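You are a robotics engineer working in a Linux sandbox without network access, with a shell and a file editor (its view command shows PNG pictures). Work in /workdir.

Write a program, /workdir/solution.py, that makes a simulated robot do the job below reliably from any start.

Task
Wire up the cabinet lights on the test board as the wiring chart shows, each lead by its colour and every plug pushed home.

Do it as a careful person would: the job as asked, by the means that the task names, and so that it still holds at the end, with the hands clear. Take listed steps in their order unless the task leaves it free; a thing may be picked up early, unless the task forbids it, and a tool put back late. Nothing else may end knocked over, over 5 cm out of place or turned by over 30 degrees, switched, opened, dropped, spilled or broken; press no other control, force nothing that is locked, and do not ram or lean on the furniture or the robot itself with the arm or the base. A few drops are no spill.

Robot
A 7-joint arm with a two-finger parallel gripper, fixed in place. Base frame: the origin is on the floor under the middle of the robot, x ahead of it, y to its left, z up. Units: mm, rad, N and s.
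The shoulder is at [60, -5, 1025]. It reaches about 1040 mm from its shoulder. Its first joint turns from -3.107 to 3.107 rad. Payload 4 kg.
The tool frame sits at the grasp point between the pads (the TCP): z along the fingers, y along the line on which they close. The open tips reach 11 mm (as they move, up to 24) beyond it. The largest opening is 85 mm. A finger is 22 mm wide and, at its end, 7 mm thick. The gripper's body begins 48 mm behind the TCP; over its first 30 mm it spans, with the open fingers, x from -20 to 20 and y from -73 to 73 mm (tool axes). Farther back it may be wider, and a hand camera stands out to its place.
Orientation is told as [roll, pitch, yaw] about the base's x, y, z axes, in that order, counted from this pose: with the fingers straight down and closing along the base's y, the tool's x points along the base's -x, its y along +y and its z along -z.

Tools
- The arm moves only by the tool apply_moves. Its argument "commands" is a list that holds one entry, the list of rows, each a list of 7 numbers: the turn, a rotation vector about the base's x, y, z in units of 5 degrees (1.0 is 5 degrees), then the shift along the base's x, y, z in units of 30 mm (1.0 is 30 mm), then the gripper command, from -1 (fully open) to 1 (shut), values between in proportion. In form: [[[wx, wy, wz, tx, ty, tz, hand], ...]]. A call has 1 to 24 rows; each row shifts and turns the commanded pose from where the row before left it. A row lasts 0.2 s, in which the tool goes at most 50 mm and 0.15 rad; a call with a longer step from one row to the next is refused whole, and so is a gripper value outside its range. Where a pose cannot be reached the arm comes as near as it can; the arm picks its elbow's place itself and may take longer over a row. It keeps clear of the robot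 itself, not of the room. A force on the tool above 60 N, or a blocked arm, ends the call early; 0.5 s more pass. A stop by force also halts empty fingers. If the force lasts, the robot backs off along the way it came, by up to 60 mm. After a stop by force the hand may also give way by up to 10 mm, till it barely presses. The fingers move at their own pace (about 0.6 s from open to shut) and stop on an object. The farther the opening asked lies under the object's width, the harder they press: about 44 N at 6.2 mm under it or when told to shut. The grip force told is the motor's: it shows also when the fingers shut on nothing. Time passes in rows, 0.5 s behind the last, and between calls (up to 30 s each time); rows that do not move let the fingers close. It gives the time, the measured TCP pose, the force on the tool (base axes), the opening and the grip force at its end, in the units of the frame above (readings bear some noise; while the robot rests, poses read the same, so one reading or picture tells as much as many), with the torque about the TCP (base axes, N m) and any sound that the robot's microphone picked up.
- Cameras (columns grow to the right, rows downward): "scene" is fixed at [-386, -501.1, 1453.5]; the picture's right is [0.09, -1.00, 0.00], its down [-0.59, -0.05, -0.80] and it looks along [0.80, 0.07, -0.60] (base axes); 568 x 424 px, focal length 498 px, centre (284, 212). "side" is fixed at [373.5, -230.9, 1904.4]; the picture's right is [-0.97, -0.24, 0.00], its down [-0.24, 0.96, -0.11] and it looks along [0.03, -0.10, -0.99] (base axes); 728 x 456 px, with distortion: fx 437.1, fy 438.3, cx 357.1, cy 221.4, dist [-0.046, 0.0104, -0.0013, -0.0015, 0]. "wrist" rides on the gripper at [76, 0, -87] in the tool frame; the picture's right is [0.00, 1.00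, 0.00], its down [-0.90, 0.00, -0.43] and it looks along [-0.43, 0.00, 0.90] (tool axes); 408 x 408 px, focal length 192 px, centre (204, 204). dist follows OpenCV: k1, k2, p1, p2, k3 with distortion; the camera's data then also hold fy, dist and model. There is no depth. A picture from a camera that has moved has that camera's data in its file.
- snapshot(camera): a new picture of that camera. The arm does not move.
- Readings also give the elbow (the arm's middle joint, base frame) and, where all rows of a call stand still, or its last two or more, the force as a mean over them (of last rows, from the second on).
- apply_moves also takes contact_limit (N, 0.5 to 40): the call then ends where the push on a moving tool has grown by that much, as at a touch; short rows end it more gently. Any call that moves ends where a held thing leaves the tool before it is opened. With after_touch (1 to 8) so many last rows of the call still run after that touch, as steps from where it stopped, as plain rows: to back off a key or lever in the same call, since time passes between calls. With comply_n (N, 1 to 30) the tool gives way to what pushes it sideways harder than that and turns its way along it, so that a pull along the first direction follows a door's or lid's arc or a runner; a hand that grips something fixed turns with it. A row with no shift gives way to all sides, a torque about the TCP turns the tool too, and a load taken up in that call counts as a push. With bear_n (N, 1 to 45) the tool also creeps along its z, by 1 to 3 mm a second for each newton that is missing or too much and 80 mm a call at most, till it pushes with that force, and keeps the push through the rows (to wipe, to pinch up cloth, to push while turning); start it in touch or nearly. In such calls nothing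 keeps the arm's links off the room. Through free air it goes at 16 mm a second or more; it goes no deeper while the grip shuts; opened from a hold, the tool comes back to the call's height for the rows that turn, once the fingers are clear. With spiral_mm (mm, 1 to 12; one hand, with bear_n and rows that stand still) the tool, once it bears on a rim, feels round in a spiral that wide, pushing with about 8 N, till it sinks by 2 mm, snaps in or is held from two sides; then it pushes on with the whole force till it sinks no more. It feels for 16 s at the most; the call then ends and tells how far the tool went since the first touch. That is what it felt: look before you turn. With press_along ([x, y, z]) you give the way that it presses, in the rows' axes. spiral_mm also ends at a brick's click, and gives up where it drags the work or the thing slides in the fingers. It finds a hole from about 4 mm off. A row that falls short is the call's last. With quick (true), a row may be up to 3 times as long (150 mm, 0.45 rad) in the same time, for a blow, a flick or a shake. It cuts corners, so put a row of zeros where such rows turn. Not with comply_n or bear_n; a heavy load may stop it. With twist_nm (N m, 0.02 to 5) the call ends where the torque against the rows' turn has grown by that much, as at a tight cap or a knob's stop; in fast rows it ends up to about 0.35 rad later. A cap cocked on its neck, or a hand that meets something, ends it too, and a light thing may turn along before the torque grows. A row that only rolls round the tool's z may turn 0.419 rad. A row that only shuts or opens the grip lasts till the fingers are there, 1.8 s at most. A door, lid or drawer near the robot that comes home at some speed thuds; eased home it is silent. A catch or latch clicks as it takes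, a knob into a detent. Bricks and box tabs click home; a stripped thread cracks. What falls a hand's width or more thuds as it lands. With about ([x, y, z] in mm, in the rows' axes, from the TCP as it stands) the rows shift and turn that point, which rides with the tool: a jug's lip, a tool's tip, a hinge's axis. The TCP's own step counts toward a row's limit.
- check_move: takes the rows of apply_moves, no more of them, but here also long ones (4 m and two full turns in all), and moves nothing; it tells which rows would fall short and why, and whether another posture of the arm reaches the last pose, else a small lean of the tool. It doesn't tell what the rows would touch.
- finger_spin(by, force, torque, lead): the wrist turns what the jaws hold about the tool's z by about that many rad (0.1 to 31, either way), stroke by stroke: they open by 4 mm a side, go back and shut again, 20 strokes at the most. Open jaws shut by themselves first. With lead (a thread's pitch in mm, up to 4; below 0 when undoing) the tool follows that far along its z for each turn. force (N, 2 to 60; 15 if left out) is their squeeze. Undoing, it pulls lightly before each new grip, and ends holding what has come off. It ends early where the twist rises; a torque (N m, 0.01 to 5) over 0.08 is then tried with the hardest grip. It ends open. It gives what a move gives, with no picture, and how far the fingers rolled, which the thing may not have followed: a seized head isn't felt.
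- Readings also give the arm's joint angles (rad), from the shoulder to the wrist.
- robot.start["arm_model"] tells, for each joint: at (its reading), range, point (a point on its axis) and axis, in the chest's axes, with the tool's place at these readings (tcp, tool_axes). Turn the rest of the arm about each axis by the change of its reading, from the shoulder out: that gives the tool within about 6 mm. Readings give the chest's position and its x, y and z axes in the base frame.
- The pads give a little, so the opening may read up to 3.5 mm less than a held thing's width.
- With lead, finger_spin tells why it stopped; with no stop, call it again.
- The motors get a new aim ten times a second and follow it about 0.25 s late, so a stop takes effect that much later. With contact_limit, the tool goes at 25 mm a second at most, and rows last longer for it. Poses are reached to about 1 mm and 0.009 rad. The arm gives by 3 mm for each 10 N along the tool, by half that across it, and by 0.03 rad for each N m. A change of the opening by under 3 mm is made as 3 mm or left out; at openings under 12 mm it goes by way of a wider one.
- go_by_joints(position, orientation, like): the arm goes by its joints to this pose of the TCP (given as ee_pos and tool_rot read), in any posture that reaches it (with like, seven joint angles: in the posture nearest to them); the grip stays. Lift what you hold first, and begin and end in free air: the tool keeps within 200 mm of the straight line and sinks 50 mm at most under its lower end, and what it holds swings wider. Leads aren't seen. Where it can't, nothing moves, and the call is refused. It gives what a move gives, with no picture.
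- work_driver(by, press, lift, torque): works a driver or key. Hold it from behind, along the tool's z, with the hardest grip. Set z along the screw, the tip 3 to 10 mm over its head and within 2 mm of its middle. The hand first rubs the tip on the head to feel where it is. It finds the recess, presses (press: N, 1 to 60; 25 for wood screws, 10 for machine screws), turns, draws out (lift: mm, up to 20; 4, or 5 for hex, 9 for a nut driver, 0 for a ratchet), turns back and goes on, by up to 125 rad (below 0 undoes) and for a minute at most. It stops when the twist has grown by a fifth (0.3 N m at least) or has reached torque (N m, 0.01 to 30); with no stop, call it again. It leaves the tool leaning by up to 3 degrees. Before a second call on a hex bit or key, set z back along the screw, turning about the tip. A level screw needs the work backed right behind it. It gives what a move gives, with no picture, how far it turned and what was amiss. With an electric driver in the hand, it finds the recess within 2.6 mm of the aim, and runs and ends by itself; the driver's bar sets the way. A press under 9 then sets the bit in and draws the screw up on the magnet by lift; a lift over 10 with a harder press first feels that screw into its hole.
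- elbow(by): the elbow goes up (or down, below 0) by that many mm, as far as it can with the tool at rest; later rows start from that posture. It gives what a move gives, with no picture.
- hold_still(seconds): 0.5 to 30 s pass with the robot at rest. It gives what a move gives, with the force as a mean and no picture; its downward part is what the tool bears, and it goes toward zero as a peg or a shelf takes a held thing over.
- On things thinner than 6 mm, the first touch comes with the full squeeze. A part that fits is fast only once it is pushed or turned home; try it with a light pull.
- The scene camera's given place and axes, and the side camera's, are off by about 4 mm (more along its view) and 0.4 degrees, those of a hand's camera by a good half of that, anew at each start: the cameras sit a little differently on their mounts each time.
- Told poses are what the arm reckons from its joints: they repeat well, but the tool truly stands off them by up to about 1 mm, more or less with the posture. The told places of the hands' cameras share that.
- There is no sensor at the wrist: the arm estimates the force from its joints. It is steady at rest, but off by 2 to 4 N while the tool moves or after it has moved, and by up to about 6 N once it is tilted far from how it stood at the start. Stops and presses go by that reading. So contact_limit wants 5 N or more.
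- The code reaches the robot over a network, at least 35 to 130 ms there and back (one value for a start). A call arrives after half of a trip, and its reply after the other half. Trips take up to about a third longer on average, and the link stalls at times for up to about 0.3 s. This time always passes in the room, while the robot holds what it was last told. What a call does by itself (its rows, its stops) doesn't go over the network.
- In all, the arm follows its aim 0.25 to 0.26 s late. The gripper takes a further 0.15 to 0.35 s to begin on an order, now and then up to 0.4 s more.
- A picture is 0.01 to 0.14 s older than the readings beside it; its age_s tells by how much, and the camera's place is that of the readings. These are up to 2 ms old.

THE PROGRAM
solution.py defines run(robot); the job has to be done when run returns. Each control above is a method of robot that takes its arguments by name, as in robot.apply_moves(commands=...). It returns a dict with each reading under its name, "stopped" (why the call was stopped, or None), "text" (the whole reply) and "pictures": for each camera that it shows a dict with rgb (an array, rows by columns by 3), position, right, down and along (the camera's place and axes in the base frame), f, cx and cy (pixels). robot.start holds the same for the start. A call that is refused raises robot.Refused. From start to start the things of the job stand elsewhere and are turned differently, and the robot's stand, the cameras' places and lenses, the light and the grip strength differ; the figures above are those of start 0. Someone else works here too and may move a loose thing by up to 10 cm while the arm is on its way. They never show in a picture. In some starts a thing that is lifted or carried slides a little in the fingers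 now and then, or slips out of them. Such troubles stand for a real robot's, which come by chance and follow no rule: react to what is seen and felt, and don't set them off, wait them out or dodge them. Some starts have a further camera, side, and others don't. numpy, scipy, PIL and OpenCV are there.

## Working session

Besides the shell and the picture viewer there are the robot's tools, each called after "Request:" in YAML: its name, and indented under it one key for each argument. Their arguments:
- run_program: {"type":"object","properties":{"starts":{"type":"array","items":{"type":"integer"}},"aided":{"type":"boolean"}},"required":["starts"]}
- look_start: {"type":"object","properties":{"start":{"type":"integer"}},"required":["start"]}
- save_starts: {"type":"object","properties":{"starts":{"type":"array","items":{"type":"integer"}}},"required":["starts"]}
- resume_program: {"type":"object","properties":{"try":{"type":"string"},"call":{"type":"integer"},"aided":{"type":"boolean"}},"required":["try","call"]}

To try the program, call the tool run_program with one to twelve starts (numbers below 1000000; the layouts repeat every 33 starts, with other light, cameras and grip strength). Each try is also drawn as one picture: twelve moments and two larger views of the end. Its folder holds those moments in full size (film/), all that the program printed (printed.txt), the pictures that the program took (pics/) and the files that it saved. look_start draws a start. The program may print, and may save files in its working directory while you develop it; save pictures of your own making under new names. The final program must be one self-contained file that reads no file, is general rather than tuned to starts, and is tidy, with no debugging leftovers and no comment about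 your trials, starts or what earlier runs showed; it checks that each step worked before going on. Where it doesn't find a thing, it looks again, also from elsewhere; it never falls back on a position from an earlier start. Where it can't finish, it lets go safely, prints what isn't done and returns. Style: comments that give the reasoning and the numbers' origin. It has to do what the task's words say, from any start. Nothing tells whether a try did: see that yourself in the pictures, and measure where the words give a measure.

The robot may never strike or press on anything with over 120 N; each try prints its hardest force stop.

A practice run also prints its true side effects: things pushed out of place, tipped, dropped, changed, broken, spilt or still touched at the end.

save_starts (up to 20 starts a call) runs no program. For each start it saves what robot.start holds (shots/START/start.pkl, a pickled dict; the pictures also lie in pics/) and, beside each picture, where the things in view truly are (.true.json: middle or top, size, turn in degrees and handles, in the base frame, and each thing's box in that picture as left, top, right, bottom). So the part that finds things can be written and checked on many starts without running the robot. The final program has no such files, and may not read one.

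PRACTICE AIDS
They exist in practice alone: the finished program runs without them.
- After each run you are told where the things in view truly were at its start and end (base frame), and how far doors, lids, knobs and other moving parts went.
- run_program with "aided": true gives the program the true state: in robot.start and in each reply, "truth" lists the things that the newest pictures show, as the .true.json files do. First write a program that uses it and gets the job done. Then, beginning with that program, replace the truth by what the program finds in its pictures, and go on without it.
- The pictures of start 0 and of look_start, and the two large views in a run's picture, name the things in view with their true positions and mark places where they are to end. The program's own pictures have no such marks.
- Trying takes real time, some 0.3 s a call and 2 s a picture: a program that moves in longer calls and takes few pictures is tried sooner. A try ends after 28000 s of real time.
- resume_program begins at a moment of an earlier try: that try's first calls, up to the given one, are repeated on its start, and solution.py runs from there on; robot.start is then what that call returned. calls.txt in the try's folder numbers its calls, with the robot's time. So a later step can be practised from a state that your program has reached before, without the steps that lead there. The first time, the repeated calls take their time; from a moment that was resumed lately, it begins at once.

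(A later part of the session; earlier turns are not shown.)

View /workdir/runs/032_start708024/film.png

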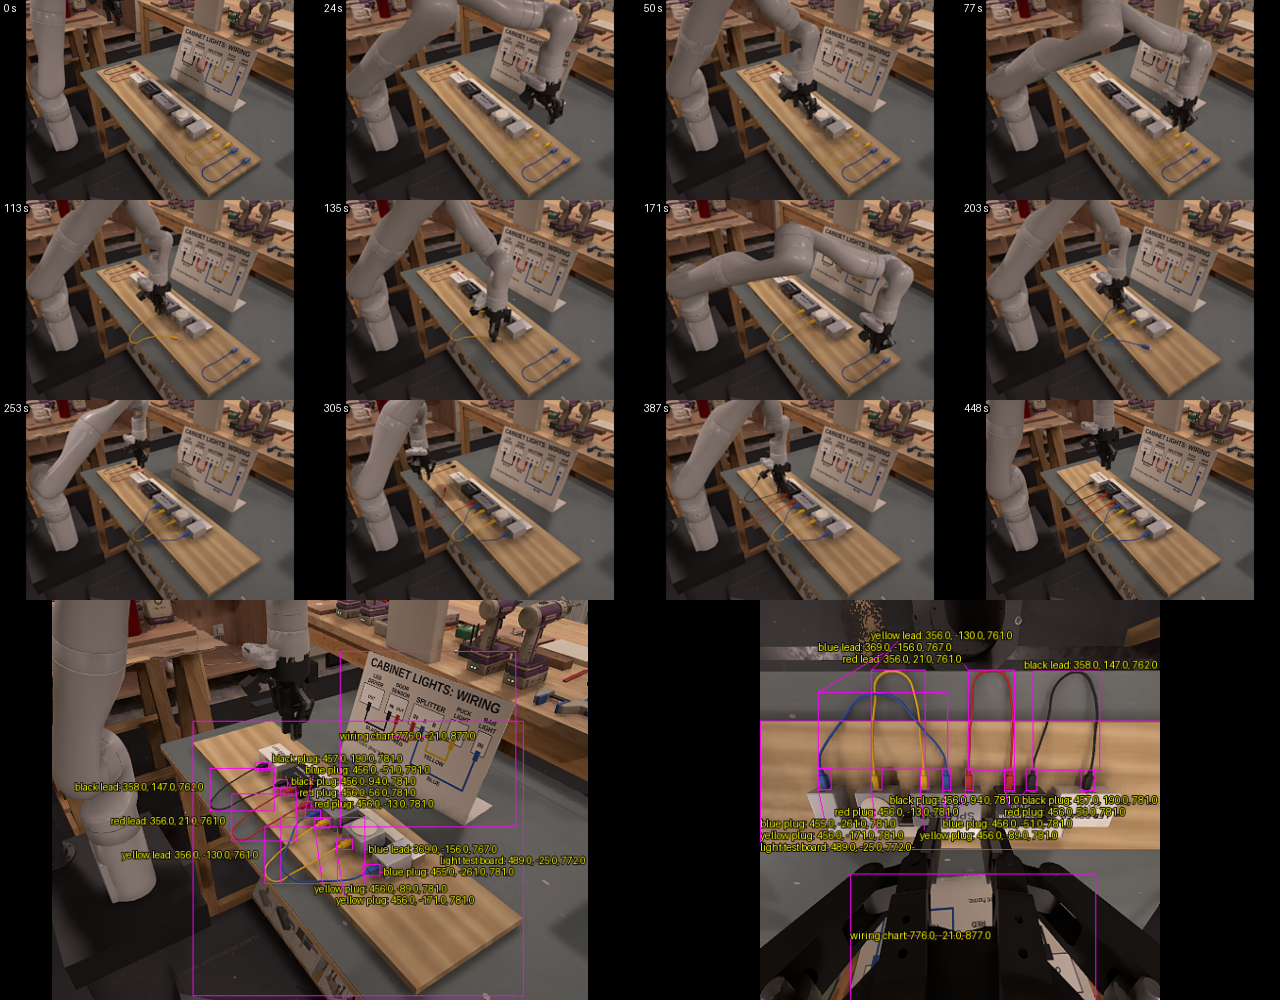

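Request:
run_program:
  starts: [712036,713039,714042,715045,716048,717051,718054,719057,720060,721063,722066]

```text
start 712036: the program ran to its end; ended at 463 s after 219 calls; force stops 0; side effects: none; picture: runs/033_start712036/film.png
truly, at the start (base frame, mm): black lead middle [635.0, -152.0, 763.0]; black plug middle [726.0, -205.0, 767.0], turned -136.0 degrees; black plug middle [686.0, -244.0, 767.0], turned -136.0 degrees; red lead middle [570.0, -215.0, 763.0]; red plug middle [662.0, -268.0, 767.0], turned -136.0 degrees; red plug middle [622.0, -307.0, 767.0], turned -136.0 degrees; blue lead middle [42.0, -734.0, 763.0]; blue plug middle [134.0, -787.0, 767.0], turned -136.0 degrees; blue plug middle [94.0, -826.0, 767.0], turned -136.0 degrees; yellow lead middle [107.0, -670.0, 763.0]; yellow plug middle [198.0, -723.0, 767.0], turned -136.0 degrees; yellow plug middle [158.0, -763.0, 767.0], turned -136.0 degrees; light test board middle [360.0, -464.0, 772.0], turned -136.0 degrees
truly, at the end (base frame, mm): black lead middle [391.0, -250.0, 761.0]; black plug middle [490.0, -290.0, 781.0], turned -135.0 degrees; black plug middle [421.0, -357.0, 781.0], turned -136.0 degrees; red lead middle [300.0, -337.0, 761.0]; red plug middle [394.0, -384.0, 781.0], turned -136.0 degrees; red plug middle [345.0, -432.0, 781.0], turned -135.0 degrees; blue lead middle [182.0, -471.0, 766.0]; blue plug middle [318.0, -459.0, 781.0], turned -135.0 degrees; blue plug middle [168.0, -606.0, 781.0], turned -136.0 degrees; yellow lead middle [192.0, -443.0, 760.0]; yellow plug middle [291.0, -485.0, 781.0], turned -135.0 degrees; yellow plug middle [232.0, -543.0, 781.0], turned -136.0 degrees; light test board middle [360.0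, -464.0, 772.0], turned -136.0 degrees; wiring chart middle [644.0, -612.0, 877.0], turned -131.0 degrees

start 713039: the program ran to its end; ended at 469 s after 222 calls; force stops 0; side effects: none; picture: runs/033_start713039/film.png
truly, at the start (base frame, mm): black lead middle [664.0, -203.0, 763.0]; black plug middle [753.0, -261.0, 767.0], turned -139.0 degrees; black plug middle [710.0, -298.0, 767.0], turned -139.0 degrees; red lead middle [597.0, -262.0, 763.0]; red plug middle [685.0, -320.0, 767.0], turned -139.0 degrees; red plug middle [643.0, -357.0, 767.0], turned -139.0 degrees; blue lead middle [40.0, -750.0, 763.0]; blue plug middle [128.0, -808.0, 767.0], turned -139.0 degrees; blue plug middle [86.0, -845.0, 767.0], turned -139.0 degrees; yellow lead middle [108.0, -690.0, 763.0]; yellow plug middle [196.0, -748.0, 767.0], turned -139.0 degrees; yellow plug middle [154.0, -785.0, 767.0], turned -139.0 degrees
truly, at the end (base frame, mm): black lead middle [415.0, -287.0, 761.0]; black plug middle [512.0, -332.0, 781.0], turned -139.0 degrees; black plug middle [440.0, -395.0, 781.0], turned -139.0 degrees; red lead middle [320.0, -369.0, 759.0]; red plug middle [411.0, -421.0, 781.0], turned -139.0 degrees; red plug middle [359.0, -466.0, 781.0], turned -139.0 degrees; blue lead middle [195.0, -495.0, 766.0]; blue plug middle [331.0, -491.0, 781.0], turned -138.0 degrees; blue plug middle [173.0, -629.0, 781.0], turned -139.0 degrees; yellow lead middle [206.0, -469.0, 759.0]; yellow plug middle [302.0, -516.0, 781.0], turned -139.0 degrees; yellow plug middle [240.0, -570.0, 781.0], turned -139.0 degrees; light test board middle [372.0, -499.0, 772.0], turned -139.0 degrees; wiring chart middle [683.0, -660.0, 877.0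], turned -146.0 degrees

start 714042: the program ran to its end; ended at 441 s after 221 calls; force stops 0; side effects: none; picture: runs/033_start714042/film.png
truly, at the start (base frame, mm): black lead middle [663.0, -81.0, 763.0]; black plug middle [748.0, -143.0, 767.0], turned -141.0 degrees; black plug middle [705.0, -178.0, 767.0], turned -141.0 degrees; red lead middle [592.0, -137.0, 763.0]; red plug middle [678.0, -199.0, 767.0], turned -141.0 degrees; red plug middle [634.0, -234.0, 767.0], turned -141.0 degrees; blue lead middle [15.0, -600.0, 763.0]; blue plug middle [101.0, -662.0, 767.0], turned -141.0 degrees; blue plug middle [57.0, -697.0, 767.0], turned -141.0 degrees; yellow lead middle [85.0, -544.0, 763.0]; yellow plug middle [171.0, -606.0, 767.0], turned -141.0 degrees; yellow plug middle [127.0, -641.0, 767.0], turned -141.0 degrees; light test board middle [358.0, -364.0, 772.0], turned -141.0 degrees; wiring chart middle [565.0, -560.0, 877.0], turned -129.0 degrees
truly, at the end (base frame, mm): black lead middle [409.0, -154.0, 762.0]; black plug middle [505.0, -204.0, 781.0], turned -141.0 degrees; black plug middle [430.0, -264.0, 781.0], turned -141.0 degrees; red lead middle [311.0, -232.0, 761.0]; red plug middle [400.0, -288.0, 781.0], turned -141.0 degrees; red plug middle [346.0, -331.0, 781.0], turned -141.0 degrees; blue lead middle [181.0, -353.0, 767.0]; blue plug middle [317.0, -355.0, 781.0], turned -141.0 degrees; blue plug middle [153.0, -486.0, 781.0], turned -142.0 degrees; yellow lead middle [194.0, -326.0, 761.0]; yellow plug middle [287.0, -378.0, 781.0], turned -141.0 degrees; yellow plug middle [223.0, -430.0, 781.0], turned -141.0 degrees; light test board middle [358.0, -364.0, 772.0], turned -141.0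 degrees; wiring chart middle [565.0, -560.0, 877.0], turned -129.0 degrees

start 715045: the program ran to its end; ended at 456 s after 223 calls; force stops 0; side effects: none; picture: runs/033_start715045/film.png
truly, at the start (base frame, mm): black lead middle [716.0, -143.0, 763.0]; black plug middle [805.0, -201.0, 767.0], turned -139.0 degrees; black plug middle [763.0, -238.0, 767.0], turned -139.0 degrees; red lead middle [649.0, -202.0, 763.0]; red plug middle [737.0, -261.0, 767.0], turned -139.0 degrees; red plug middle [695.0, -297.0, 767.0], turned -139.0 degrees; blue lead middle [93.0, -691.0, 763.0]; blue plug middle [181.0, -749.0, 767.0], turned -139.0 degrees; blue plug middle [139.0, -786.0, 767.0], turned -139.0 degrees; yellow lead middle [160.0, -631.0, 763.0]; yellow plug middle [249.0, -689.0, 767.0], turned -139.0 degrees; yellow plug middle [207.0, -726.0, 767.0], turned -139.0 degrees
truly, at the end (base frame, mm): black lead middle [467.0, -227.0, 762.0]; black plug middle [564.0, -273.0, 781.0], turned -139.0 degrees; black plug middle [492.0, -336.0, 781.0], turned -139.0 degrees; red lead middle [372.0, -310.0, 761.0]; red plug middle [464.0, -361.0, 781.0], turned -139.0 degrees; red plug middle [412.0, -407.0, 781.0], turned -139.0 degrees; blue lead middle [247.0, -436.0, 767.0]; blue plug middle [383.0, -432.0, 781.0], turned -138.0 degrees; blue plug middle [226.0, -570.0, 781.0], turned -139.0 degrees; yellow lead middle [258.0, -409.0, 761.0]; yellow plug middle [355.0, -457.0, 781.0], turned -139.0 degrees; yellow plug middle [293.0, -511.0, 781.0], turned -139.0 degrees; light test board middle [425.0, -440.0, 772.0], turned -139.0 degrees; wiring chart middle [657.0, -610.0, 877.0], turned -126.0 degrees

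start 716048: the program ran to its end; ended at 440 s after 214 calls; force stops 0; side effects: none; picture: runs/033_start716048/film.png
truly, at the start (base frame, mm): black lead middle [648.0, -107.0, 763.0]; black plug middle [746.0, -146.0, 767.0], turned -127.0 degrees; black plug middle [712.0, -191.0, 767.0], turned -127.0 degrees; red lead middle [593.0, -178.0, 763.0]; red plug middle [692.0, -218.0, 767.0], turned -127.0 degrees; red plug middle [658.0, -262.0, 767.0], turned -127.0 degrees; blue lead middle [145.0, -767.0, 763.0]; blue plug middle [243.0, -806.0, 767.0], turned -127.0 degrees; blue plug middle [209.0, -851.0, 767.0], turned -127.0 degrees; yellow lead middle [199.0, -695.0, 763.0]; yellow plug middle [297.0, -735.0, 767.0], turned -127.0 degrees; yellow plug middle [263.0, -779.0, 767.0], turned -127.0 degrees
truly, at the end (base frame, mm): black lead middle [420.0, -238.0, 761.0]; black plug middle [524.0, -264.0, 781.0], turned -127.0 degrees; black plug middle [466.0, -340.0, 781.0], turned -127.0 degrees; red lead middle [343.0, -338.0, 761.0]; red plug middle [443.0, -370.0, 781.0], turned -127.0 degrees; red plug middle [401.0, -425.0, 781.0], turned -127.0 degrees; blue lead middle [246.0, -486.0, 767.0]; blue plug middle [378.0, -455.0, 781.0], turned -127.0 degrees; blue plug middle [251.0, -622.0, 781.0], turned -128.0 degrees; yellow lead middle [251.0, -458.0, 761.0]; yellow plug middle [355.0, -486.0, 781.0], turned -127.0 degrees; yellow plug middle [306.0, -551.0, 781.0], turned -128.0 degrees; light test board middle [421.0, -455.0, 772.0], turned -127.0 degrees; wiring chart middle [632.0, -644.0, 877.0], turned -137.0 degrees
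truly, parts that move: laser bracket slides from 0 (shut) to 160 (open) mm: -0 at the start, -0 to -0 on the way, -0 at the end; laser pole crank turns from 0 (shut) to 2880 (open) degrees: -0 at the start, -0 to -0 on the way, -0 at the end

start 717051: the program ran to its end; ended at 457 s after 221 calls; force stops 0; side effects: none; picture: runs/033_start717051/film.png
truly, at the start (base frame, mm): black lead middle [723.0, -39.0, 763.0]; black plug middle [811.0, -98.0, 767.0], turned -139.0 degrees; black plug middle [769.0, -135.0, 767.0], turned -139.0 degrees; red lead middle [655.0, -98.0, 763.0]; red plug middle [743.0, -157.0, 767.0], turned -139.0 degrees; red plug middle [700.0, -193.0, 767.0], turned -139.0 degrees; blue lead middle [95.0, -582.0, 763.0]; blue plug middle [183.0, -641.0, 767.0], turned -139.0 degrees; blue plug middle [141.0, -678.0, 767.0], turned -139.0 degrees; yellow lead middle [163.0, -523.0, 763.0]; yellow plug middle [251.0, -582.0, 767.0], turned -139.0 degrees; yellow plug middle [209.0, -619.0, 767.0], turned -139.0 degrees; light test board middle [429.0, -334.0, 772.0], turned -139.0 degrees
truly, at the end (base frame, mm): black lead middle [473.0, -121.0, 761.0]; black plug middle [570.0, -168.0, 781.0], turned -139.0 degrees; black plug middle [497.0, -231.0, 781.0], turned -139.0 degrees; red lead middle [377.0, -203.0, 761.0]; red plug middle [468.0, -255.0, 781.0], turned -139.0 degrees; red plug middle [416.0, -300.0, 781.0], turned -139.0 degrees; blue lead middle [251.0, -329.0, 766.0]; blue plug middle [387.0, -325.0, 781.0], turned -139.0 degrees; blue plug middle [229.0, -463.0, 781.0], turned -140.0 degrees; yellow lead middle [263.0, -302.0, 760.0]; yellow plug middle [359.0, -350.0, 781.0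], turned -139.0 degrees; yellow plug middle [297.0, -404.0, 781.0], turned -139.0 degrees; light test board middle [429.0, -334.0, 772.0], turned -139.0 degrees; wiring chart middle [704.0, -428.0, 877.0], turned -131.0 degrees

start 718054: the program ran to its end; ended at 471 s after 232 calls; force stops 0; side effects: none; picture: runs/033_start718054/film.png
truly, at the start (base frame, mm): black lead middle [765.0, -52.0, 763.0]; black plug middle [857.0, -104.0, 767.0], turned -135.0 degrees; black plug middle [817.0, -144.0, 767.0], turned -135.0 degrees; red lead middle [701.0, -116.0, 763.0]; red plug middle [793.0, -168.0, 767.0], turned -135.0 degrees; red plug middle [754.0, -208.0, 767.0], turned -135.0 degrees; blue lead middle [179.0, -640.0, 763.0]; blue plug middle [271.0, -692.0, 767.0], turned -135.0 degrees; blue plug middle [231.0, -732.0, 767.0], turned -135.0 degrees; yellow lead middle [242.0, -576.0, 763.0]; yellow plug middle [334.0, -628.0, 767.0], turned -135.0 degrees; yellow plug middle [295.0, -668.0, 767.0], turned -135.0 degrees; light test board middle [493.0, -367.0, 772.0], turned -135.0 degrees; wiring chart middle [620.0, -591.0, 877.0], turned -126.0 degrees
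truly, at the end (base frame, mm): black lead middle [520.0, -154.0, 761.0]; black plug middle [621.0, -192.0, 781.0], turned -135.0 degrees; black plug middle [553.0, -260.0, 781.0], turned -135.0 degrees; red lead middle [432.0, -241.0, 761.0]; red plug middle [527.0, -287.0, 781.0], turned -135.0 degrees; red plug middle [478.0, -336.0, 781.0], turned -135.0 degrees; blue lead middle [316.0, -376.0, 766.0]; blue plug middle [451.0, -363.0, 781.0], turned -134.0 degrees; blue plug middle [303.0, -511.0, 781.0], turned -135.0 degrees; yellow lead middle [325.0, -348.0, 761.0]; yellow plug middle [424.0, -389.0, 781.0], turned -135.0 degrees; yellow plug middle [366.0, -447.0, 781.0], turned -135.0 degrees; light test board middle [493.0, -368.0, 772.0], turned -135.0 degrees; wiring chart middle [620.0, -591.0, 877.0], turned -126.0 degrees
truly, parts that move: laser bracket slides from 0 (shut) to 160 (open) mm: -0 at the start, -0 to -0 on the way, -0 at the end

start 719057: the program ran to its end; ended at 471 s after 224 calls; force stops 0; side effects: none; picture: runs/033_start719057/film.png
truly, at the start (base frame, mm): black lead middle [632.0, -57.0, 763.0]; black plug middle [726.0, -105.0, 767.0], turned -133.0 degrees; black plug middle [688.0, -147.0, 767.0], turned -133.0 degrees; red lead middle [571.0, -123.0, 763.0]; red plug middle [665.0, -172.0, 767.0], turned -133.0 degrees; red plug middle [627.0, -213.0, 767.0], turned -133.0 degrees; blue lead middle [69.0, -667.0, 763.0]; blue plug middle [163.0, -715.0, 767.0], turned -133.0 degrees; blue plug middle [125.0, -757.0, 767.0], turned -133.0 degrees; yellow lead middle [130.0, -601.0, 763.0]; yellow plug middle [224.0, -649.0, 767.0], turned -133.0 degrees; yellow plug middle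 [186.0, -690.0, 767.0], turned -133.0 degrees; light test board middle [373.0, -382.0, 772.0], turned -133.0 degrees
truly, at the end (base frame, mm): black lead middle [393.0, -167.0, 760.0]; black plug middle [494.0, -202.0, 781.0], turned -132.0 degrees; black plug middle [429.0, -272.0, 781.0], turned -133.0 degrees; red lead middle [307.0, -258.0, 761.0]; red plug middle [403.0, -300.0, 781.0], turned -133.0 degrees; red plug middle [356.0, -351.0, 781.0], turned -133.0 degrees; blue lead middle [196.0, -397.0, 766.0]; blue plug middle [330.0, -379.0, 781.0], turned -132.0 degrees; blue plug middle [188.0, -533.0, 781.0], turned -133.0 degrees; yellow lead middle [204.0, -369.0, 761.0]; yellow plug middle [305.0, -407.0, 781.0], turned -133.0 degrees; yellow plug middle [249.0, -467.0, 781.0], turned -133.0 degrees; light test board middle [373.0, -382.0, 772.0], turned -133.0 degrees; wiring chart middle [560.0, -631.0, 877.0], turned -147.0 degrees
truly, parts that move: laser bracket slides from 0 (shut) to 160 (open) mm: -0 at the start, -0 to -0 on the way, -0 at the end

start 720060: the program ran to its end; ended at 457 s after 223 calls; force stops 0; side effects: none; picture: runs/033_start720060/film.png
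truly, at the start (base frame, mm): black lead middle [684.0, -112.0, 763.0]; black plug middle [780.0, -156.0, 767.0], turned -130.0 degrees; black plug middle [744.0, -199.0, 767.0], turned -130.0 degrees; red lead middle [626.0, -181.0, 763.0]; red plug middle [722.0, -225.0, 767.0], turned -130.0 degrees; red plug middle [686.0, -268.0, 767.0], turned -130.0 degrees; blue lead middle [152.0, -749.0, 763.0]; blue plug middle [248.0, -793.0, 767.0], turned -130.0 degrees; blue plug middle [212.0, -836.0, 767.0], turned -130.0 degrees; yellow lead middle [209.0, -680.0, 763.0]; yellow plug middle [306.0, -724.0, 767.0], turned -130.0 degrees; yellow plug middle [270.0, -767.0, 767.0], turned -130.0 degrees; light test board middle [441.0, -450.0, 772.0], turned -130.0 degrees
truly, at the end (base frame, mm): black lead middle [451.0, -233.0, 760.0]; black plug middle [553.0, -264.0, 781.0], turned -130.0 degrees; black plug middle [492.0, -337.0, 781.0], turned -130.0 degrees; red lead middle [369.0, -330.0, 760.0]; red plug middle [467.0, -367.0, 781.0], turned -130.0 degrees; red plug middle [423.0, -419.0, 781.0], turned -130.0 degrees; blue lead middle [265.0, -474.0, 766.0]; blue plug middle [398.0, -449.0, 781.0], turned -129.0 degrees; blue plug middle [264.0, -610.0, 781.0], turned -130.0 degrees; yellow lead middle [272.0, -446.0, 761.0]; yellow plug middle [374.0, -478.0, 781.0], turned -130.0 degrees; yellow plug middle [322.0, -541.0, 781.0], turned -130.0 degrees; light test board middle [441.0, -450.0, 772.0], turned -130.0 degrees; wiring chart middle [600.0, -702.0, 877.0], turned -147.0 degrees
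truly, parts that move: laser bracket slides from 0 (shut) to 160 (open) mm: -0 at the start, -0 to -0 on the way, -0 at the end

start 721063: the program ran to its end; ended at 444 s after 218 calls; force stops 0; side effects: none; picture: runs/033_start721063/film.png
truly, at the start (base frame, mm): black lead middle [504.0, 419.0, 763.0]; black plug middle [606.0, 448.0, 767.0], turned -90.0 degrees; black plug middle [606.0, 392.0, 767.0], turned -90.0 degrees; red lead middle [504.0, 329.0, 763.0]; red plug middle [606.0, 358.0, 767.0], turned -90.0 degrees; red plug middle [606.0, 302.0, 767.0], turned -90.0 degrees; blue lead middle [505.0, -411.0, 763.0]; blue plug middle [607.0, -382.0, 767.0], turned -90.0 degrees; blue plug middle [607.0, -438.0, 767.0], turned -90.0 degrees; yellow lead middle [505.0, -321.0, 763.0]; yellow plug middle [607.0, -292.0, 767.0], turned -90.0 degrees; yellow plug middle [607.0, -348.0, 767.0], turned -90.0 degrees; light test board middle [535.0, 5.0, 772.0], turned -90.0 degrees; wiring chart middle [796.0, -45.0, 877.0], turned -92.0 degrees
truly, at the end (base frame, mm): black lead middle [403.0, 177.0, 761.0]; black plug middle [501.0, 219.0, 781.0], turned -90.0 degrees; black plug middle [501.0, 123.0, 781.0], turned -90.0 degrees; red lead middle [402.0, 50.0, 761.0]; red plug middle [501.0, 85.0, 781.0], turned -90.0 degrees; red plug middle [502.0, 17.0, 781.0], turned -90.0 degrees; blue lead middle [415.0, -127.0, 767.0]; blue plug middle [502.0, -22.0, 781.0], turned -89.0 degrees; blue plug middle [502.0, -231.0, 781.0], turned -90.0 degrees; yellow lead middle [403.0, -101.0, 761.0]; yellow plug middle [502.0, -60.0, 781.0], turned -90.0 degrees; yellow plug middle [502.0, -141.0, 781.0], turned -90.0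 degrees; light test board middle [535.0, 4.0, 772.0], turned -90.0 degrees; wiring chart middle [796.0, -45.0, 877.0], turned -92.0 degrees

start 722066: the program ran to its end; ended at 461 s after 220 calls; force stops 0; side effects: none; picture: runs/033_start722066/film.png
truly, at the start (base frame, mm): black lead middle [726.0, -111.0, 763.0]; black plug middle [818.0, -163.0, 767.0], turned -135.0 degrees; black plug middle [778.0, -203.0, 767.0], turned -135.0 degrees; red lead middle [662.0, -174.0, 763.0]; red plug middle [754.0, -227.0, 767.0], turned -135.0 degrees; red plug middle [714.0, -266.0, 767.0], turned -135.0 degrees; blue lead middle [138.0, -697.0, 763.0]; blue plug middle [230.0, -749.0, 767.0], turned -135.0 degrees; blue plug middle [191.0, -789.0, 767.0], turned -135.0 degrees; yellow lead middle [202.0, -633.0, 763.0]; yellow plug middle [294.0, -686.0, 767.0], turned -135.0 degrees; yellow plug middle [254.0, -725.0, 767.0], turned -135.0 degrees
truly, at the end (base frame, mm): black lead middle [484.0, -210.0, 760.0]; black plug middle [582.0, -250.0, 781.0], turned -135.0 degrees; black plug middle [514.0, -318.0, 781.0], turned -135.0 degrees; red lead middle [393.0, -299.0, 759.0]; red plug middle [487.0, -344.0, 781.0], turned -135.0 degrees; red plug middle [439.0, -393.0, 781.0], turned -135.0 degrees; blue lead middle [277.0, -433.0, 766.0]; blue plug middle [412.0, -420.0, 781.0], turned -135.0 degrees; blue plug middle [263.0, -568.0, 781.0], turned -136.0 degrees; yellow lead middle [286.0, -406.0, 759.0]; yellow plug middle [385.0, -447.0, 781.0], turned -135.0 degrees; yellow plug middle [327.0, -505.0, 781.0], turned -135.0 degrees; light test board middle [454.0, -425.0, 772.0], turned -135.0 degrees; wiring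 chart middle [754.0, -600.0, 877.0], turned -132.0 degrees
```

Request:
run_program:
  starts: [723069,724072,725075,726078,727081,728084,729087,730090,731093,732096]

```text
start 723069: the program ran to its end; ended at 468 s after 231 calls; force stops 0; side effects: none; picture: runs/034_start723069/film.png
truly, at the start (base frame, mm): black lead middle [476.0, 237.0, 763.0]; black plug middle [575.0, 274.0, 767.0], turned -85.0 degrees; black plug middle [580.0, 218.0, 767.0], turned -85.0 degrees; red lead middle [484.0, 148.0, 763.0]; red plug middle [583.0, 184.0, 767.0], turned -85.0 degrees; red plug middle [588.0, 128.0, 767.0], turned -85.0 degrees; blue lead middle [545.0, -590.0, 763.0]; blue plug middle [644.0, -554.0, 767.0], turned -85.0 degrees; blue plug middle [648.0, -609.0, 767.0], turned -85.0 degrees; yellow lead middle [537.0, -500.0, 763.0]; yellow plug middle [636.0, -464.0, 767.0], turned -85.0 degrees; yellow plug middle [641.0, -520.0, 767.0], turned -85.0 degrees; light test board middle [540.0, -174.0, 772.0], turned -85.0 degrees; wiring chart middle [856.0, -47.0, 877.0], turned -91.0 degrees
truly, at the end (base frame, mm): black lead middle [395.0, -12.0, 760.0]; black plug middle [490.0, 38.0, 781.0], turned -85.0 degrees; black plug middle [498.0, -58.0, 780.0], turned -85.0 degrees; red lead middle [404.0, -139.0, 761.0]; red plug middle [501.0, -96.0, 781.0], turned -85.0 degrees; red plug middle [507.0, -165.0, 781.0], turned -85.0 degrees; blue lead middle [432.0, -314.0, 766.0]; blue plug middle [510.0, -203.0, 781.0], turned -84.0 degrees; blue plug middle [527.0, -412.0, 781.0], turned -86.0 degrees; yellow lead middle [417.0, -290.0, 761.0]; yellow plug middle [513.0, -240.0, 781.0], turned -85.0 degrees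; yellow plug middle [520.0, -322.0, 781.0], turned -85.0 degrees; light test board middle [541.0, -174.0, 772.0], turned -85.0 degrees; wiring chart middle [856.0, -47.0, 877.0], turned -91.0 degrees
truly, parts that move: laser bracket slides from 0 (shut) to 160 (open) mm: -0 at the start, -0 to -0 on the way, -0 at the end

start 724072: the program ran to its end; ended at 442 s after 216 calls; force stops 0; side effects: none; picture: runs/034_start724072/film.png
truly, at the start (base frame, mm): black lead middle [696.0, -101.0, 763.0]; black plug middle [790.0, -150.0, 767.0], turned -133.0 degrees; black plug middle [752.0, -191.0, 767.0], turned -133.0 degrees; red lead middle [635.0, -167.0, 763.0]; red plug middle [729.0, -216.0, 767.0], turned -133.0 degrees; red plug middle [691.0, -257.0, 767.0], turned -133.0 degrees; blue lead middle [133.0, -711.0, 763.0]; blue plug middle [227.0, -760.0, 767.0], turned -133.0 degrees; blue plug middle [189.0, -801.0, 767.0], turned -133.0 degrees; yellow lead middle [194.0, -645.0, 763.0]; yellow plug middle [288.0, -694.0, 767.0], turned -133.0 degrees; yellow plug middle [250.0, -735.0, 767.0], turned -133.0 degrees; light test board middle [437.0, -427.0, 772.0], turned -133.0 degrees; wiring chart middle [674.0, -654.0, 877.0], turned -134.0 degrees
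truly, at the end (base frame, mm): black lead middle [458.0, -211.0, 760.0]; black plug middle [558.0, -246.0, 781.0], turned -133.0 degrees; black plug middle [493.0, -317.0, 781.0], turned -133.0 degrees; red lead middle [371.0, -303.0, 759.0]; red plug middle [467.0, -345.0, 781.0], turned -133.0 degrees; red plug middle [420.0, -395.0, 780.0], turned -133.0 degrees; blue lead middle [260.0, -442.0, 766.0]; blue plug middle [395.0, -423.0, 781.0], turned -132.0 degrees; blue plug middle [252.0, -577.0, 781.0], turned -133.0 degrees; yellow lead middle [269.0, -414.0, 759.0]; yellow plug middle [369.0, -451.0, 781.0], turned -133.0 degrees; yellow plug middle [313.0, -511.0, 781.0], turned -133.0 degrees; light test board middle [437.0, -427.0, 772.0], turned -133.0 degrees; wiring chart middle [674.0, -654.0, 877.0], turned -134.0 degrees

start 725075: the program ran to its end; ended at 454 s after 222 calls; force stops 0; side effects: none; picture: runs/034_start725075/film.png
truly, at the start (base frame, mm): black lead middle [712.0, -122.0, 763.0]; black plug middle [804.0, -174.0, 767.0], turned -135.0 degrees; black plug middle [764.0, -214.0, 767.0], turned -135.0 degrees; red lead middle [648.0, -185.0, 763.0]; red plug middle [740.0, -238.0, 767.0], turned -135.0 degrees; red plug middle [701.0, -277.0, 767.0], turned -135.0 degrees; blue lead middle [125.0, -709.0, 763.0]; blue plug middle [217.0, -761.0, 767.0], turned -135.0 degrees; blue plug middle [177.0, -800.0, 767.0], turned -135.0 degrees; yellow lead middle [188.0, -645.0, 763.0]; yellow plug middle [280.0, -697.0, 767.0], turned -135.0 degrees; yellow plug middle [241.0, -737.0, 767.0], turned -135.0 degrees; light test board middle [440.0, -436.0, 772.0], turned -135.0 degrees
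truly, at the end (base frame, mm): black lead middle [469.0, -222.0, 760.0]; black plug middle [568.0, -261.0, 781.0], turned -135.0 degrees; black plug middle [500.0, -329.0, 781.0], turned -135.0 degrees; red lead middle [379.0, -311.0, 759.0]; red plug middle [474.0, -356.0, 781.0], turned -135.0 degrees; red plug middle [425.0, -405.0, 781.0], turned -135.0 degrees; blue lead middle [262.0, -445.0, 766.0]; blue plug middle [398.0, -431.0, 781.0], turned -135.0 degrees; blue plug middle [249.0, -580.0, 781.0], turned -135.0 degrees; yellow lead middle [272.0, -417.0, 759.0]; yellow plug middle [371.0, -458.0, 781.0], turned -135.0 degrees; yellow plug middle [313.0, -516.0, 781.0], turned -135.0 degrees; light test board middle [440.0, -437.0, 772.0], turned -135.0 degrees

start 726078: the program ran to its end; ended at 430 s after 215 calls; force stops 0; side effects: none; picture: runs/034_start726078/film.png
truly, at the start (base frame, mm): black lead middle [19.0, 706.0, 763.0]; black plug middle [76.0, 795.0, 767.0], turned -48.0 degrees; black plug middle [114.0, 754.0, 767.0], turned -48.0 degrees; red lead middle [79.0, 639.0, 763.0]; red plug middle [136.0, 728.0, 767.0], turned -48.0 degrees; red plug middle [174.0, 687.0, 767.0], turned -48.0 degrees; blue lead middle [573.0, 89.0, 763.0]; blue plug middle [630.0, 177.0, 767.0], turned -48.0 degrees; blue plug middle [668.0, 136.0, 767.0], turned -48.0 degrees; yellow lead middle [513.0, 155.0, 763.0]; yellow plug middle [570.0, 244.0, 767.0], turned -48.0 degrees; yellow plug middle [608.0, 203.0, 767.0], turned -48.0 degrees; light test board middle [319.0, 418.0, 772.0], turned -48.0 degrees
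truly, at the end (base frame, mm): black lead middle [107.0, 457.0, 761.0]; black plug middle [150.0, 556.0, 781.0], turned -48.0 degrees; black plug middle [215.0, 484.0, 781.0], turned -48.0 degrees; red lead middle [190.0, 364.0, 759.0]; red plug middle [240.0, 456.0, 781.0], turned -48.0 degrees; red plug middle [286.0, 404.0, 781.0], turned -48.0 degrees; blue lead middle [317.0, 240.0, 766.0]; blue plug middle [311.0, 376.0, 781.0], turned -47.0 degrees; blue plug middle [451.0, 220.0, 781.0], turned -49.0 degrees; yellow lead middle [290.0, 252.0, 759.0]; yellow plug middle [337.0, 348.0, 781.0], turned -48.0 degrees; yellow plug middle [391.0, 287.0, 781.0], turned -48.0 degrees; light test board middle [319.0, 418.0, 772.0], turned -48.0 degrees; wiring chart middle [585.0, 546.0, 877.0], turned -57.0 degrees

start 727081: the program ran to its end; ended at 454 s after 222 calls; force stops 0; side effects: none; picture: runs/034_start727081/film.png
truly, at the start (base frame, mm): black lead middle [628.0, -158.0, 763.0]; black plug middle [715.0, -217.0, 767.0], turned -139.0 degrees; black plug middle [673.0, -254.0, 767.0], turned -139.0 degrees; red lead middle [559.0, -217.0, 763.0]; red plug middle [647.0, -276.0, 767.0], turned -139.0 degrees; red plug middle [605.0, -313.0, 767.0], turned -139.0 degrees; blue lead middle [-2.0, -699.0, 763.0]; blue plug middle [86.0, -758.0, 767.0], turned -139.0 degrees; blue plug middle [43.0, -794.0, 767.0], turned -139.0 degrees; yellow lead middle [66.0, -640.0, 763.0]; yellow plug middle [154.0, -699.0, 767.0], turned -139.0 degrees; yellow plug middle [111.0, -736.0, 767.0], turned -139.0 degrees; light test board middle [333.0, -452.0, 772.0], turned -139.0 degrees; wiring chart middle [545.0, -642.0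, 877.0], turned -136.0 degrees
truly, at the end (base frame, mm): black lead middle [377.0, -240.0, 761.0]; black plug middle [474.0, -286.0, 781.0], turned -139.0 degrees; black plug middle [401.0, -349.0, 781.0], turned -139.0 degrees; red lead middle [281.0, -321.0, 762.0]; red plug middle [372.0, -373.0, 781.0], turned -139.0 degrees; red plug middle [320.0, -418.0, 781.0], turned -139.0 degrees; blue lead middle [155.0, -446.0, 767.0]; blue plug middle [291.0, -443.0, 781.0], turned -139.0 degrees; blue plug middle [132.0, -580.0, 781.0], turned -140.0 degrees; yellow lead middle [167.0, -419.0, 761.0]; yellow plug middle [262.0, -468.0, 781.0], turned -139.0 degrees; yellow plug middle [200.0, -521.0, 781.0], turned -140.0 degrees; light test board middle [333.0, -452.0, 772.0], turned -139.0 degrees; wiring chart middle [545.0, -642.0, 877.0], turned -136.0 degrees

start 728084: the program ran to its end; ended at 446 s after 227 calls; force stops 0; side effects: none; picture: runs/034_start728084/film.png
truly, at the start (base frame, mm): black lead middle [461.0, 429.0, 763.0]; black plug middle [564.0, 454.0, 767.0], turned -92.0 degrees; black plug middle [562.0, 398.0, 767.0], turned -92.0 degrees; red lead middle [458.0, 339.0, 763.0]; red plug middle [561.0, 364.0, 767.0], turned -92.0 degrees; red plug middle [559.0, 308.0, 767.0], turned -92.0 degrees; blue lead middle [434.0, -400.0, 763.0]; blue plug middle [536.0, -375.0, 767.0], turned -92.0 degrees; blue plug middle [534.0, -431.0, 767.0], turned -92.0 degrees; yellow lead middle [436.0, -310.0, 763.0]; yellow plug middle [539.0, -285.0, 767.0], turned -92.0 degrees; yellow plug middle [537.0, -341.0, 767.0], turned -92.0 degrees; light test board middle [477.0, 14.0, 772.0], turned -92.0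 degrees; wiring chart middle [781.0, 80.0, 877.0], turned -106.0 degrees
truly, at the end (base frame, mm): black lead middle [352.0, 190.0, 761.0]; black plug middle [451.0, 230.0, 781.0], turned -92.0 degrees; black plug middle [448.0, 134.0, 781.0], turned -92.0 degrees; red lead middle [346.0, 65.0, 760.0]; red plug middle [447.0, 96.0, 781.0], turned -92.0 degrees; red plug middle [445.0, 27.0, 781.0], turned -92.0 degrees; blue lead middle [353.0, -113.0, 766.0]; blue plug middle [443.0, -11.0, 781.0], turned -91.0 degrees; blue plug middle [436.0, -221.0, 781.0], turned -93.0 degrees; yellow lead middle [342.0, -87.0, 760.0]; yellow plug middle [442.0, -49.0, 781.0], turned -92.0 degrees; yellow plug middle [439.0, -131.0, 781.0], turned -92.0 degrees; light test board middle [477.0, 14.0, 772.0], turned -92.0 degrees; wiring chart middle [781.0, 80.0, 877.0], turned -106.0 degrees

start 729087: the program ran to its end; ended at 486 s after 239 calls; force stops 0; side effects: none; picture: runs/034_start729087/film.png
truly, at the start (base frame, mm): black lead middle [688.0, -151.0, 763.0]; black plug middle [783.0, -196.0, 767.0], turned -131.0 degrees; black plug middle [747.0, -238.0, 767.0], turned -131.0 degrees; red lead middle [629.0, -219.0, 763.0]; red plug middle [725.0, -264.0, 767.0], turned -131.0 degrees; red plug middle [688.0, -307.0, 767.0], turned -131.0 degrees; blue lead middle [146.0, -779.0, 763.0]; blue plug middle [242.0, -825.0, 767.0], turned -131.0 degrees; blue plug middle [205.0, -867.0, 767.0], turned -131.0 degrees; yellow lead middle [205.0, -711.0, 763.0]; yellow plug middle [300.0, -756.0, 767.0], turned -131.0 degrees; yellow plug middle [264.0, -799.0, 767.0], turned -131.0 degrees; light test board middle [440.0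, -485.0, 772.0], turned -131.0 degrees
truly, at the end (base frame, mm): black lead middle [452.0, -269.0, 762.0]; black plug middle [555.0, -300.0, 782.0], turned -131.0 degrees; black plug middle [492.0, -373.0, 781.0], turned -131.0 degrees; red lead middle [370.0, -363.0, 761.0]; red plug middle [468.0, -402.0, 781.0], turned -131.0 degrees; red plug middle [423.0, -454.0, 781.0], turned -131.0 degrees; blue lead middle [264.0, -506.0, 766.0]; blue plug middle [398.0, -483.0, 781.0], turned -130.0 degrees; blue plug middle [261.0, -643.0, 781.0], turned -131.0 degrees; yellow lead middle [271.0, -478.0, 761.0]; yellow plug middle [373.0, -512.0, 781.0], turned -131.0 degrees; yellow plug middle [320.0, -574.0, 781.0], turned -131.0 degrees; light test board middle [440.0, -485.0, 772.0], turned -131.0 degrees; wiring chart middle [620.0, -647.0, 877.0], turned -134.0 degrees
truly, parts that move: laser bracket slides from 0 (shut) to 160 (open) mm: -0 at the start, -0 to -0 on the way, -0 at the end

start 730090: the program ran to its end; ended at 485 s after 228 calls; force stops 0; side effects: none; picture: runs/034_start730090/film.png
truly, at the start (base frame, mm): black lead middle [717.0, -111.0, 763.0]; black plug middle [815.0, -152.0, 767.0], turned -128.0 degrees; black plug middle [780.0, -196.0, 767.0], turned -128.0 degrees; red lead middle [661.0, -181.0, 763.0]; red plug middle [759.0, -222.0, 767.0], turned -128.0 degrees; red plug middle [724.0, -266.0, 767.0], turned -128.0 degrees; blue lead middle [202.0, -762.0, 763.0]; blue plug middle [300.0, -803.0, 767.0], turned -128.0 degrees; blue plug middle [265.0, -847.0, 767.0], turned -128.0 degrees; yellow lead middle [258.0, -691.0, 763.0]; yellow plug middle [356.0, -732.0, 767.0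], turned -128.0 degrees; yellow plug middle [321.0, -776.0, 767.0], turned -128.0 degrees
truly, at the end (base frame, mm): black lead middle [486.0, -239.0, 762.0]; black plug middle [591.0, -266.0, 781.0], turned -128.0 degrees; black plug middle [531.0, -341.0, 781.0], turned -128.0 degrees; red lead middle [408.0, -336.0, 761.0]; red plug middle [508.0, -371.0, 781.0], turned -128.0 degrees; red plug middle [465.0, -425.0, 781.0], turned -128.0 degrees; blue lead middle [309.0, -483.0, 767.0]; blue plug middle [441.0, -455.0, 781.0], turned -128.0 degrees; blue plug middle [311.0, -619.0, 781.0], turned -129.0 degrees; yellow lead middle [315.0, -455.0, 761.0]; yellow plug middle [418.0, -484.0, 781.0], turned -128.0 degrees; yellow plug middle [367.0, -549.0, 781.0], turned -128.0 degrees; light test board middle [484.0, -455.0, 772.0], turned -128.0 degrees; wiring chart middle [694.0, -653.0, 877.0], turned -131.0 degrees
truly, parts that move: laser bracket slides from 0 (shut) to 160 (open) mm: -0 at the start, -0 to -0 on the way, -0 at the end; laser pole crank turns from 0 (shut) to 2880 (open) degrees: -0 at the start, -0 to -0 on the way, -0 at the end

start 731093: the program ran to its end; ended at 468 s after 228 calls; force stops 0; side effects: none; picture: runs/034_start731093/film.png
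truly, at the start (base frame, mm): black lead middle [702.0, -146.0, 763.0]; black plug middle [792.0, -201.0, 767.0], turned -137.0 degrees; black plug middle [752.0, -239.0, 767.0], turned -137.0 degrees; red lead middle [636.0, -208.0, 763.0]; red plug middle [727.0, -263.0, 767.0], turned -137.0 degrees; red plug middle [686.0, -301.0, 767.0], turned -137.0 degrees; blue lead middle [99.0, -717.0, 763.0]; blue plug middle [190.0, -771.0, 767.0], turned -137.0 degrees; blue plug middle [149.0, -810.0, 767.0], turned -137.0 degrees; yellow lead middle [164.0, -655.0, 763.0]; yellow plug middle [255.0, -710.0, 767.0], turned -137.0 degrees; yellow plug middle [214.0, -748.0, 767.0], turned -137.0 degrees; light test board middle [421.0, -453.0, 772.0], turned -137.0 degrees
truly, at the end (base frame, mm): black lead middle [456.0, -240.0, 760.0]; black plug middle [554.0, -281.0, 781.0], turned -136.0 degrees; black plug middle [485.0, -347.0, 781.0], turned -136.0 degrees; red lead middle [364.0, -326.0, 759.0]; red plug middle [457.0, -374.0, 781.0], turned -137.0 degrees; red plug middle [407.0, -421.0, 781.0], turned -137.0 degrees; blue lead middle [244.0, -457.0, 766.0]; blue plug middle [379.0, -447.0, 781.0], turned -136.0 degrees; blue plug middle [227.0, -591.0, 781.0], turned -137.0 degrees; yellow lead middle [254.0, -430.0, 759.0]; yellow plug middle [352.0, -473.0, 780.0], turned -136.0 degrees; yellow plug middle [292.0, -530.0, 781.0], turned -137.0 degrees; light test board middle [421.0, -453.0, 772.0], turned -137.0 degrees; wiring chart middle [565.0, -722.0, 877.0], turned -132.0 degrees

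start 732096: the program ran to its end; ended at 452 s after 217 calls; force stops 0; side effects: none; picture: runs/034_start732096/film.png
truly, at the start (base frame, mm): black lead middle [591.0, -118.0, 763.0]; black plug middle [684.0, -169.0, 767.0], turned -134.0 degrees; black plug middle [645.0, -209.0, 767.0], turned -134.0 degrees; red lead middle [528.0, -183.0, 763.0]; red plug middle [621.0, -234.0, 767.0], turned -134.0 degrees; red plug middle [582.0, -274.0, 767.0], turned -134.0 degrees; blue lead middle [14.0, -715.0, 763.0]; blue plug middle [107.0, -766.0, 767.0], turned -134.0 degrees; blue plug middle [68.0, -806.0, 767.0], turned -134.0 degrees; yellow lead middle [76.0, -650.0, 763.0]; yellow plug middle [169.0, -701.0, 767.0], turned -134.0 degrees; yellow plug middle [130.0, -741.0, 767.0], turned -134.0 degrees; light test board middle [324.0, -438.0, 772.0], turned -134.0 degrees; wiring chart middle [578.0, -596.0, 877.0], turned -133.0 degrees
truly, at the end (base frame, mm): black lead middle [349.0, -223.0, 761.0]; black plug middle [450.0, -260.0, 781.0], turned -134.0 degrees; black plug middle [383.0, -329.0, 781.0], turned -134.0 degrees; red lead middle [260.0, -312.0, 761.0]; red plug middle [356.0, -356.0, 780.0], turned -134.0 degrees; red plug middle [309.0, -406.0, 781.0], turned -134.0 degrees; blue lead middle [147.0, -448.0, 766.0]; blue plug middle [282.0, -433.0, 781.0], turned -133.0 degrees; blue plug middle [136.0, -584.0, 781.0], turned -134.0 degrees; yellow lead middle [156.0, -421.0, 761.0]; yellow plug middle [256.0, -460.0, 781.0], turned -134.0 degrees; yellow plug middle [199.0, -519.0, 781.0], turned -134.0 degrees; light test board middle [324.0, -438.0, 772.0], turned -134.0 degrees; wiring chart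 middle [578.0, -596.0, 877.0], turned -133.0 degrees
```

```bash
cd /workdir && cmp solution.py final_v4.py && echo same && for f in runs/03[34]_start*/printed.txt; do [ -s $f ] && { echo "== $f"; cat $f; }; done; cat > /tmp/ends.txt <<'EOF'
712036 490,-290,781 421,-357,781 394,-384,781 345,-432,781 318,-459,781 168,-606,781 291,-485,781 232,-543,781 360,-464 -136
713039 512,-332,781 440,-395,781 411,-421,781 359,-466,781 331,-491,781 173,-629,781 302,-516,781 240,-570,781 372,-499 -139
714042 505,-204,781 430,-264,781 400,-288,781 346,-331,781 317,-355,781 153,-486,781 287,-378,781 223,-430,781 358,-364 -141
715045 564,-273,781 492,-336,781 464,-361,781 412,-407,781 383,-432,781 226,-570,781 355,-457,781 293,-511,781 425,-440 -139
716048 524,-264,781 466,-340,781 443,-370,781 401,-425,781 378,-455,781 251,-622,781 355,-486,781 306,-551,781 421,-455 -127
717051 570,-168,781 497,-231,781 468,-255,781 416,-300,781 387,-325,781 229,-463,781 359,-350,781 297,-404,781 429,-334 -139
718054 621,-192,781 553,-260,781 527,-287,781 478,-336,781 451,-363,781 303,-511,781 424,-389,781 366,-447,781 493,-368 -135
719057 494,-202,781 429,-272,781 403,-300,781 356,-351,781 330,-379,781 188,-533,781 305,-407,781 249,-467,781 373,-382 -133
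720060 553,-264,781 492,-337,781 467,-367,781 423,-419,781 398,-449,781 264,-610,781 374,-478,781 322,-541,781 441,-450 -130
721063 501,219,781 501,123,781 501,85,781 502,17,781 502,-22,781 502,-231,781 502,-60,781 502,-141,781 535,4 -90
722066 582,-250,781 514,-318,781 487,-344,781 439,-393,781 412,-420,781 263,-568,781 385,-447,781 327,-505,781 454,-425 -135
723069 490,38,781 498,-58,780 501,-96,781 507,-165,781 510,-203,781 527,-412,781 513,-240,781 520,-322,781 541,-174 -85
724072 558,-246,781 493,-317,781 467,-345,781 420,-395,780 395,-423,781 252,-577,781 369,-451,781 313,-511,781 437,-427 -133
725075 568,-261,781 500,-329,781 474,-356,781 425,-405,781 398,-431,781 249,-580,781 371,-458,781 313,-516,781 440,-437 -135
726078 150,556,781 215,484,781 240,456,781 286,404,781 311,376,781 451,220,781 337,348,781 391,287,781 319,418 -48
727081 474,-286,781 401,-349,781 372,-373,781 320,-418,781 291,-443,781 132,-580,781 262,-468,781 200,-521,781 333,-452 -139
728084 451,230,781 448,134,781 447,96,781 445,27,781 443,-11,781 436,-221,781 442,-49,781 439,-131,781 477,14 -92
729087 555,-300,782 492,-373,781 468,-402,781 423,-454,781 398,-483,781 261,-643,781 373,-512,781 320,-574,781 440,-485 -131
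730090 591,-266,781 531,-341,781 508,-371,781 465,-425,781 441,-455,781 311,-619,781 418,-484,781 367,-549,781 484,-455 -128
731093 554,-281,781 485,-347,781 457,-374,781 407,-421,781 379,-447,781 227,-591,781 352,-473,780 292,-530,781 421,-453 -137
732096 450,-260,781 383,-329,781 356,-356,780 309,-406,781 282,-433,781 136,-584,781 256,-460,781 199,-519,781 324,-438 -134
EOF
python3 - <<'EOF' | python3 chk.py
C='black black red red blue blue yellow yellow'.split()
for l in open('/tmp/ends.txt'):
    t=l.split()
    print(t[0][2:], '; '.join(f'{c} plug middle [{p}]' for c,p in zip(C,t[1:9]))+f'; board middle [{t[9]},772], turned {t[10]} degrees')
EOF
```

```text
same
2036 True du 1.0 v -33.3 dev 0.3 z 781.0 781.0
3039 True du 0.6 v -33.3 dev 0.3 z 781.0 781.0
4042 True du 0.6 v -33.0 dev 0.4 z 781.0 781.0
5045 True du 0.5 v -33.7 dev 0.3 z 781.0 781.0
6048 True du 0.5 v -33.9 dev 0.5 z 781.0 781.0
7051 True du 0.7 v -33.7 dev 0.6 z 781.0 781.0
8054 True du 0.5 v -33.6 dev 0.5 z 781.0 781.0
9057 True du 1.1 v -33.4 dev 0.4 z 781.0 781.0
0060 True du 0.9 v -33.4 dev 0.3 z 781.0 781.0
1063 True du 1.0 v -33.4 dev 0.4 z 781.0 781.0
2066 True du 0.9 v -33.4 dev 0.6 z 781.0 781.0
3069 True du 0.7 v -33.3 dev 0.2 z 780.0 781.0
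4072 True du 0.6 v -33.8 dev 0.4 z 780.0 781.0
5075 True du 0.5 v -33.8 dev 0.5 z 781.0 781.0
6078 True du 0.6 v -33.7 dev 0.4 z 781.0 781.0
7081 True du 0.5 v -34.1 dev 0.4 z 781.0 781.0
8084 True du 0.3 v -33.0 dev 0.5 z 781.0 781.0
9087 True du 0.7 v -33.1 dev 0.4 z 781.0 782.0
0090 True du 0.5 v -33.6 dev 0.4 z 781.0 781.0
1093 True du 0.9 v -33.0 dev 0.4 z 780.0 781.0
2096 True du 0.9 v -33.5 dev 0.6 z 780.0 781.0
```

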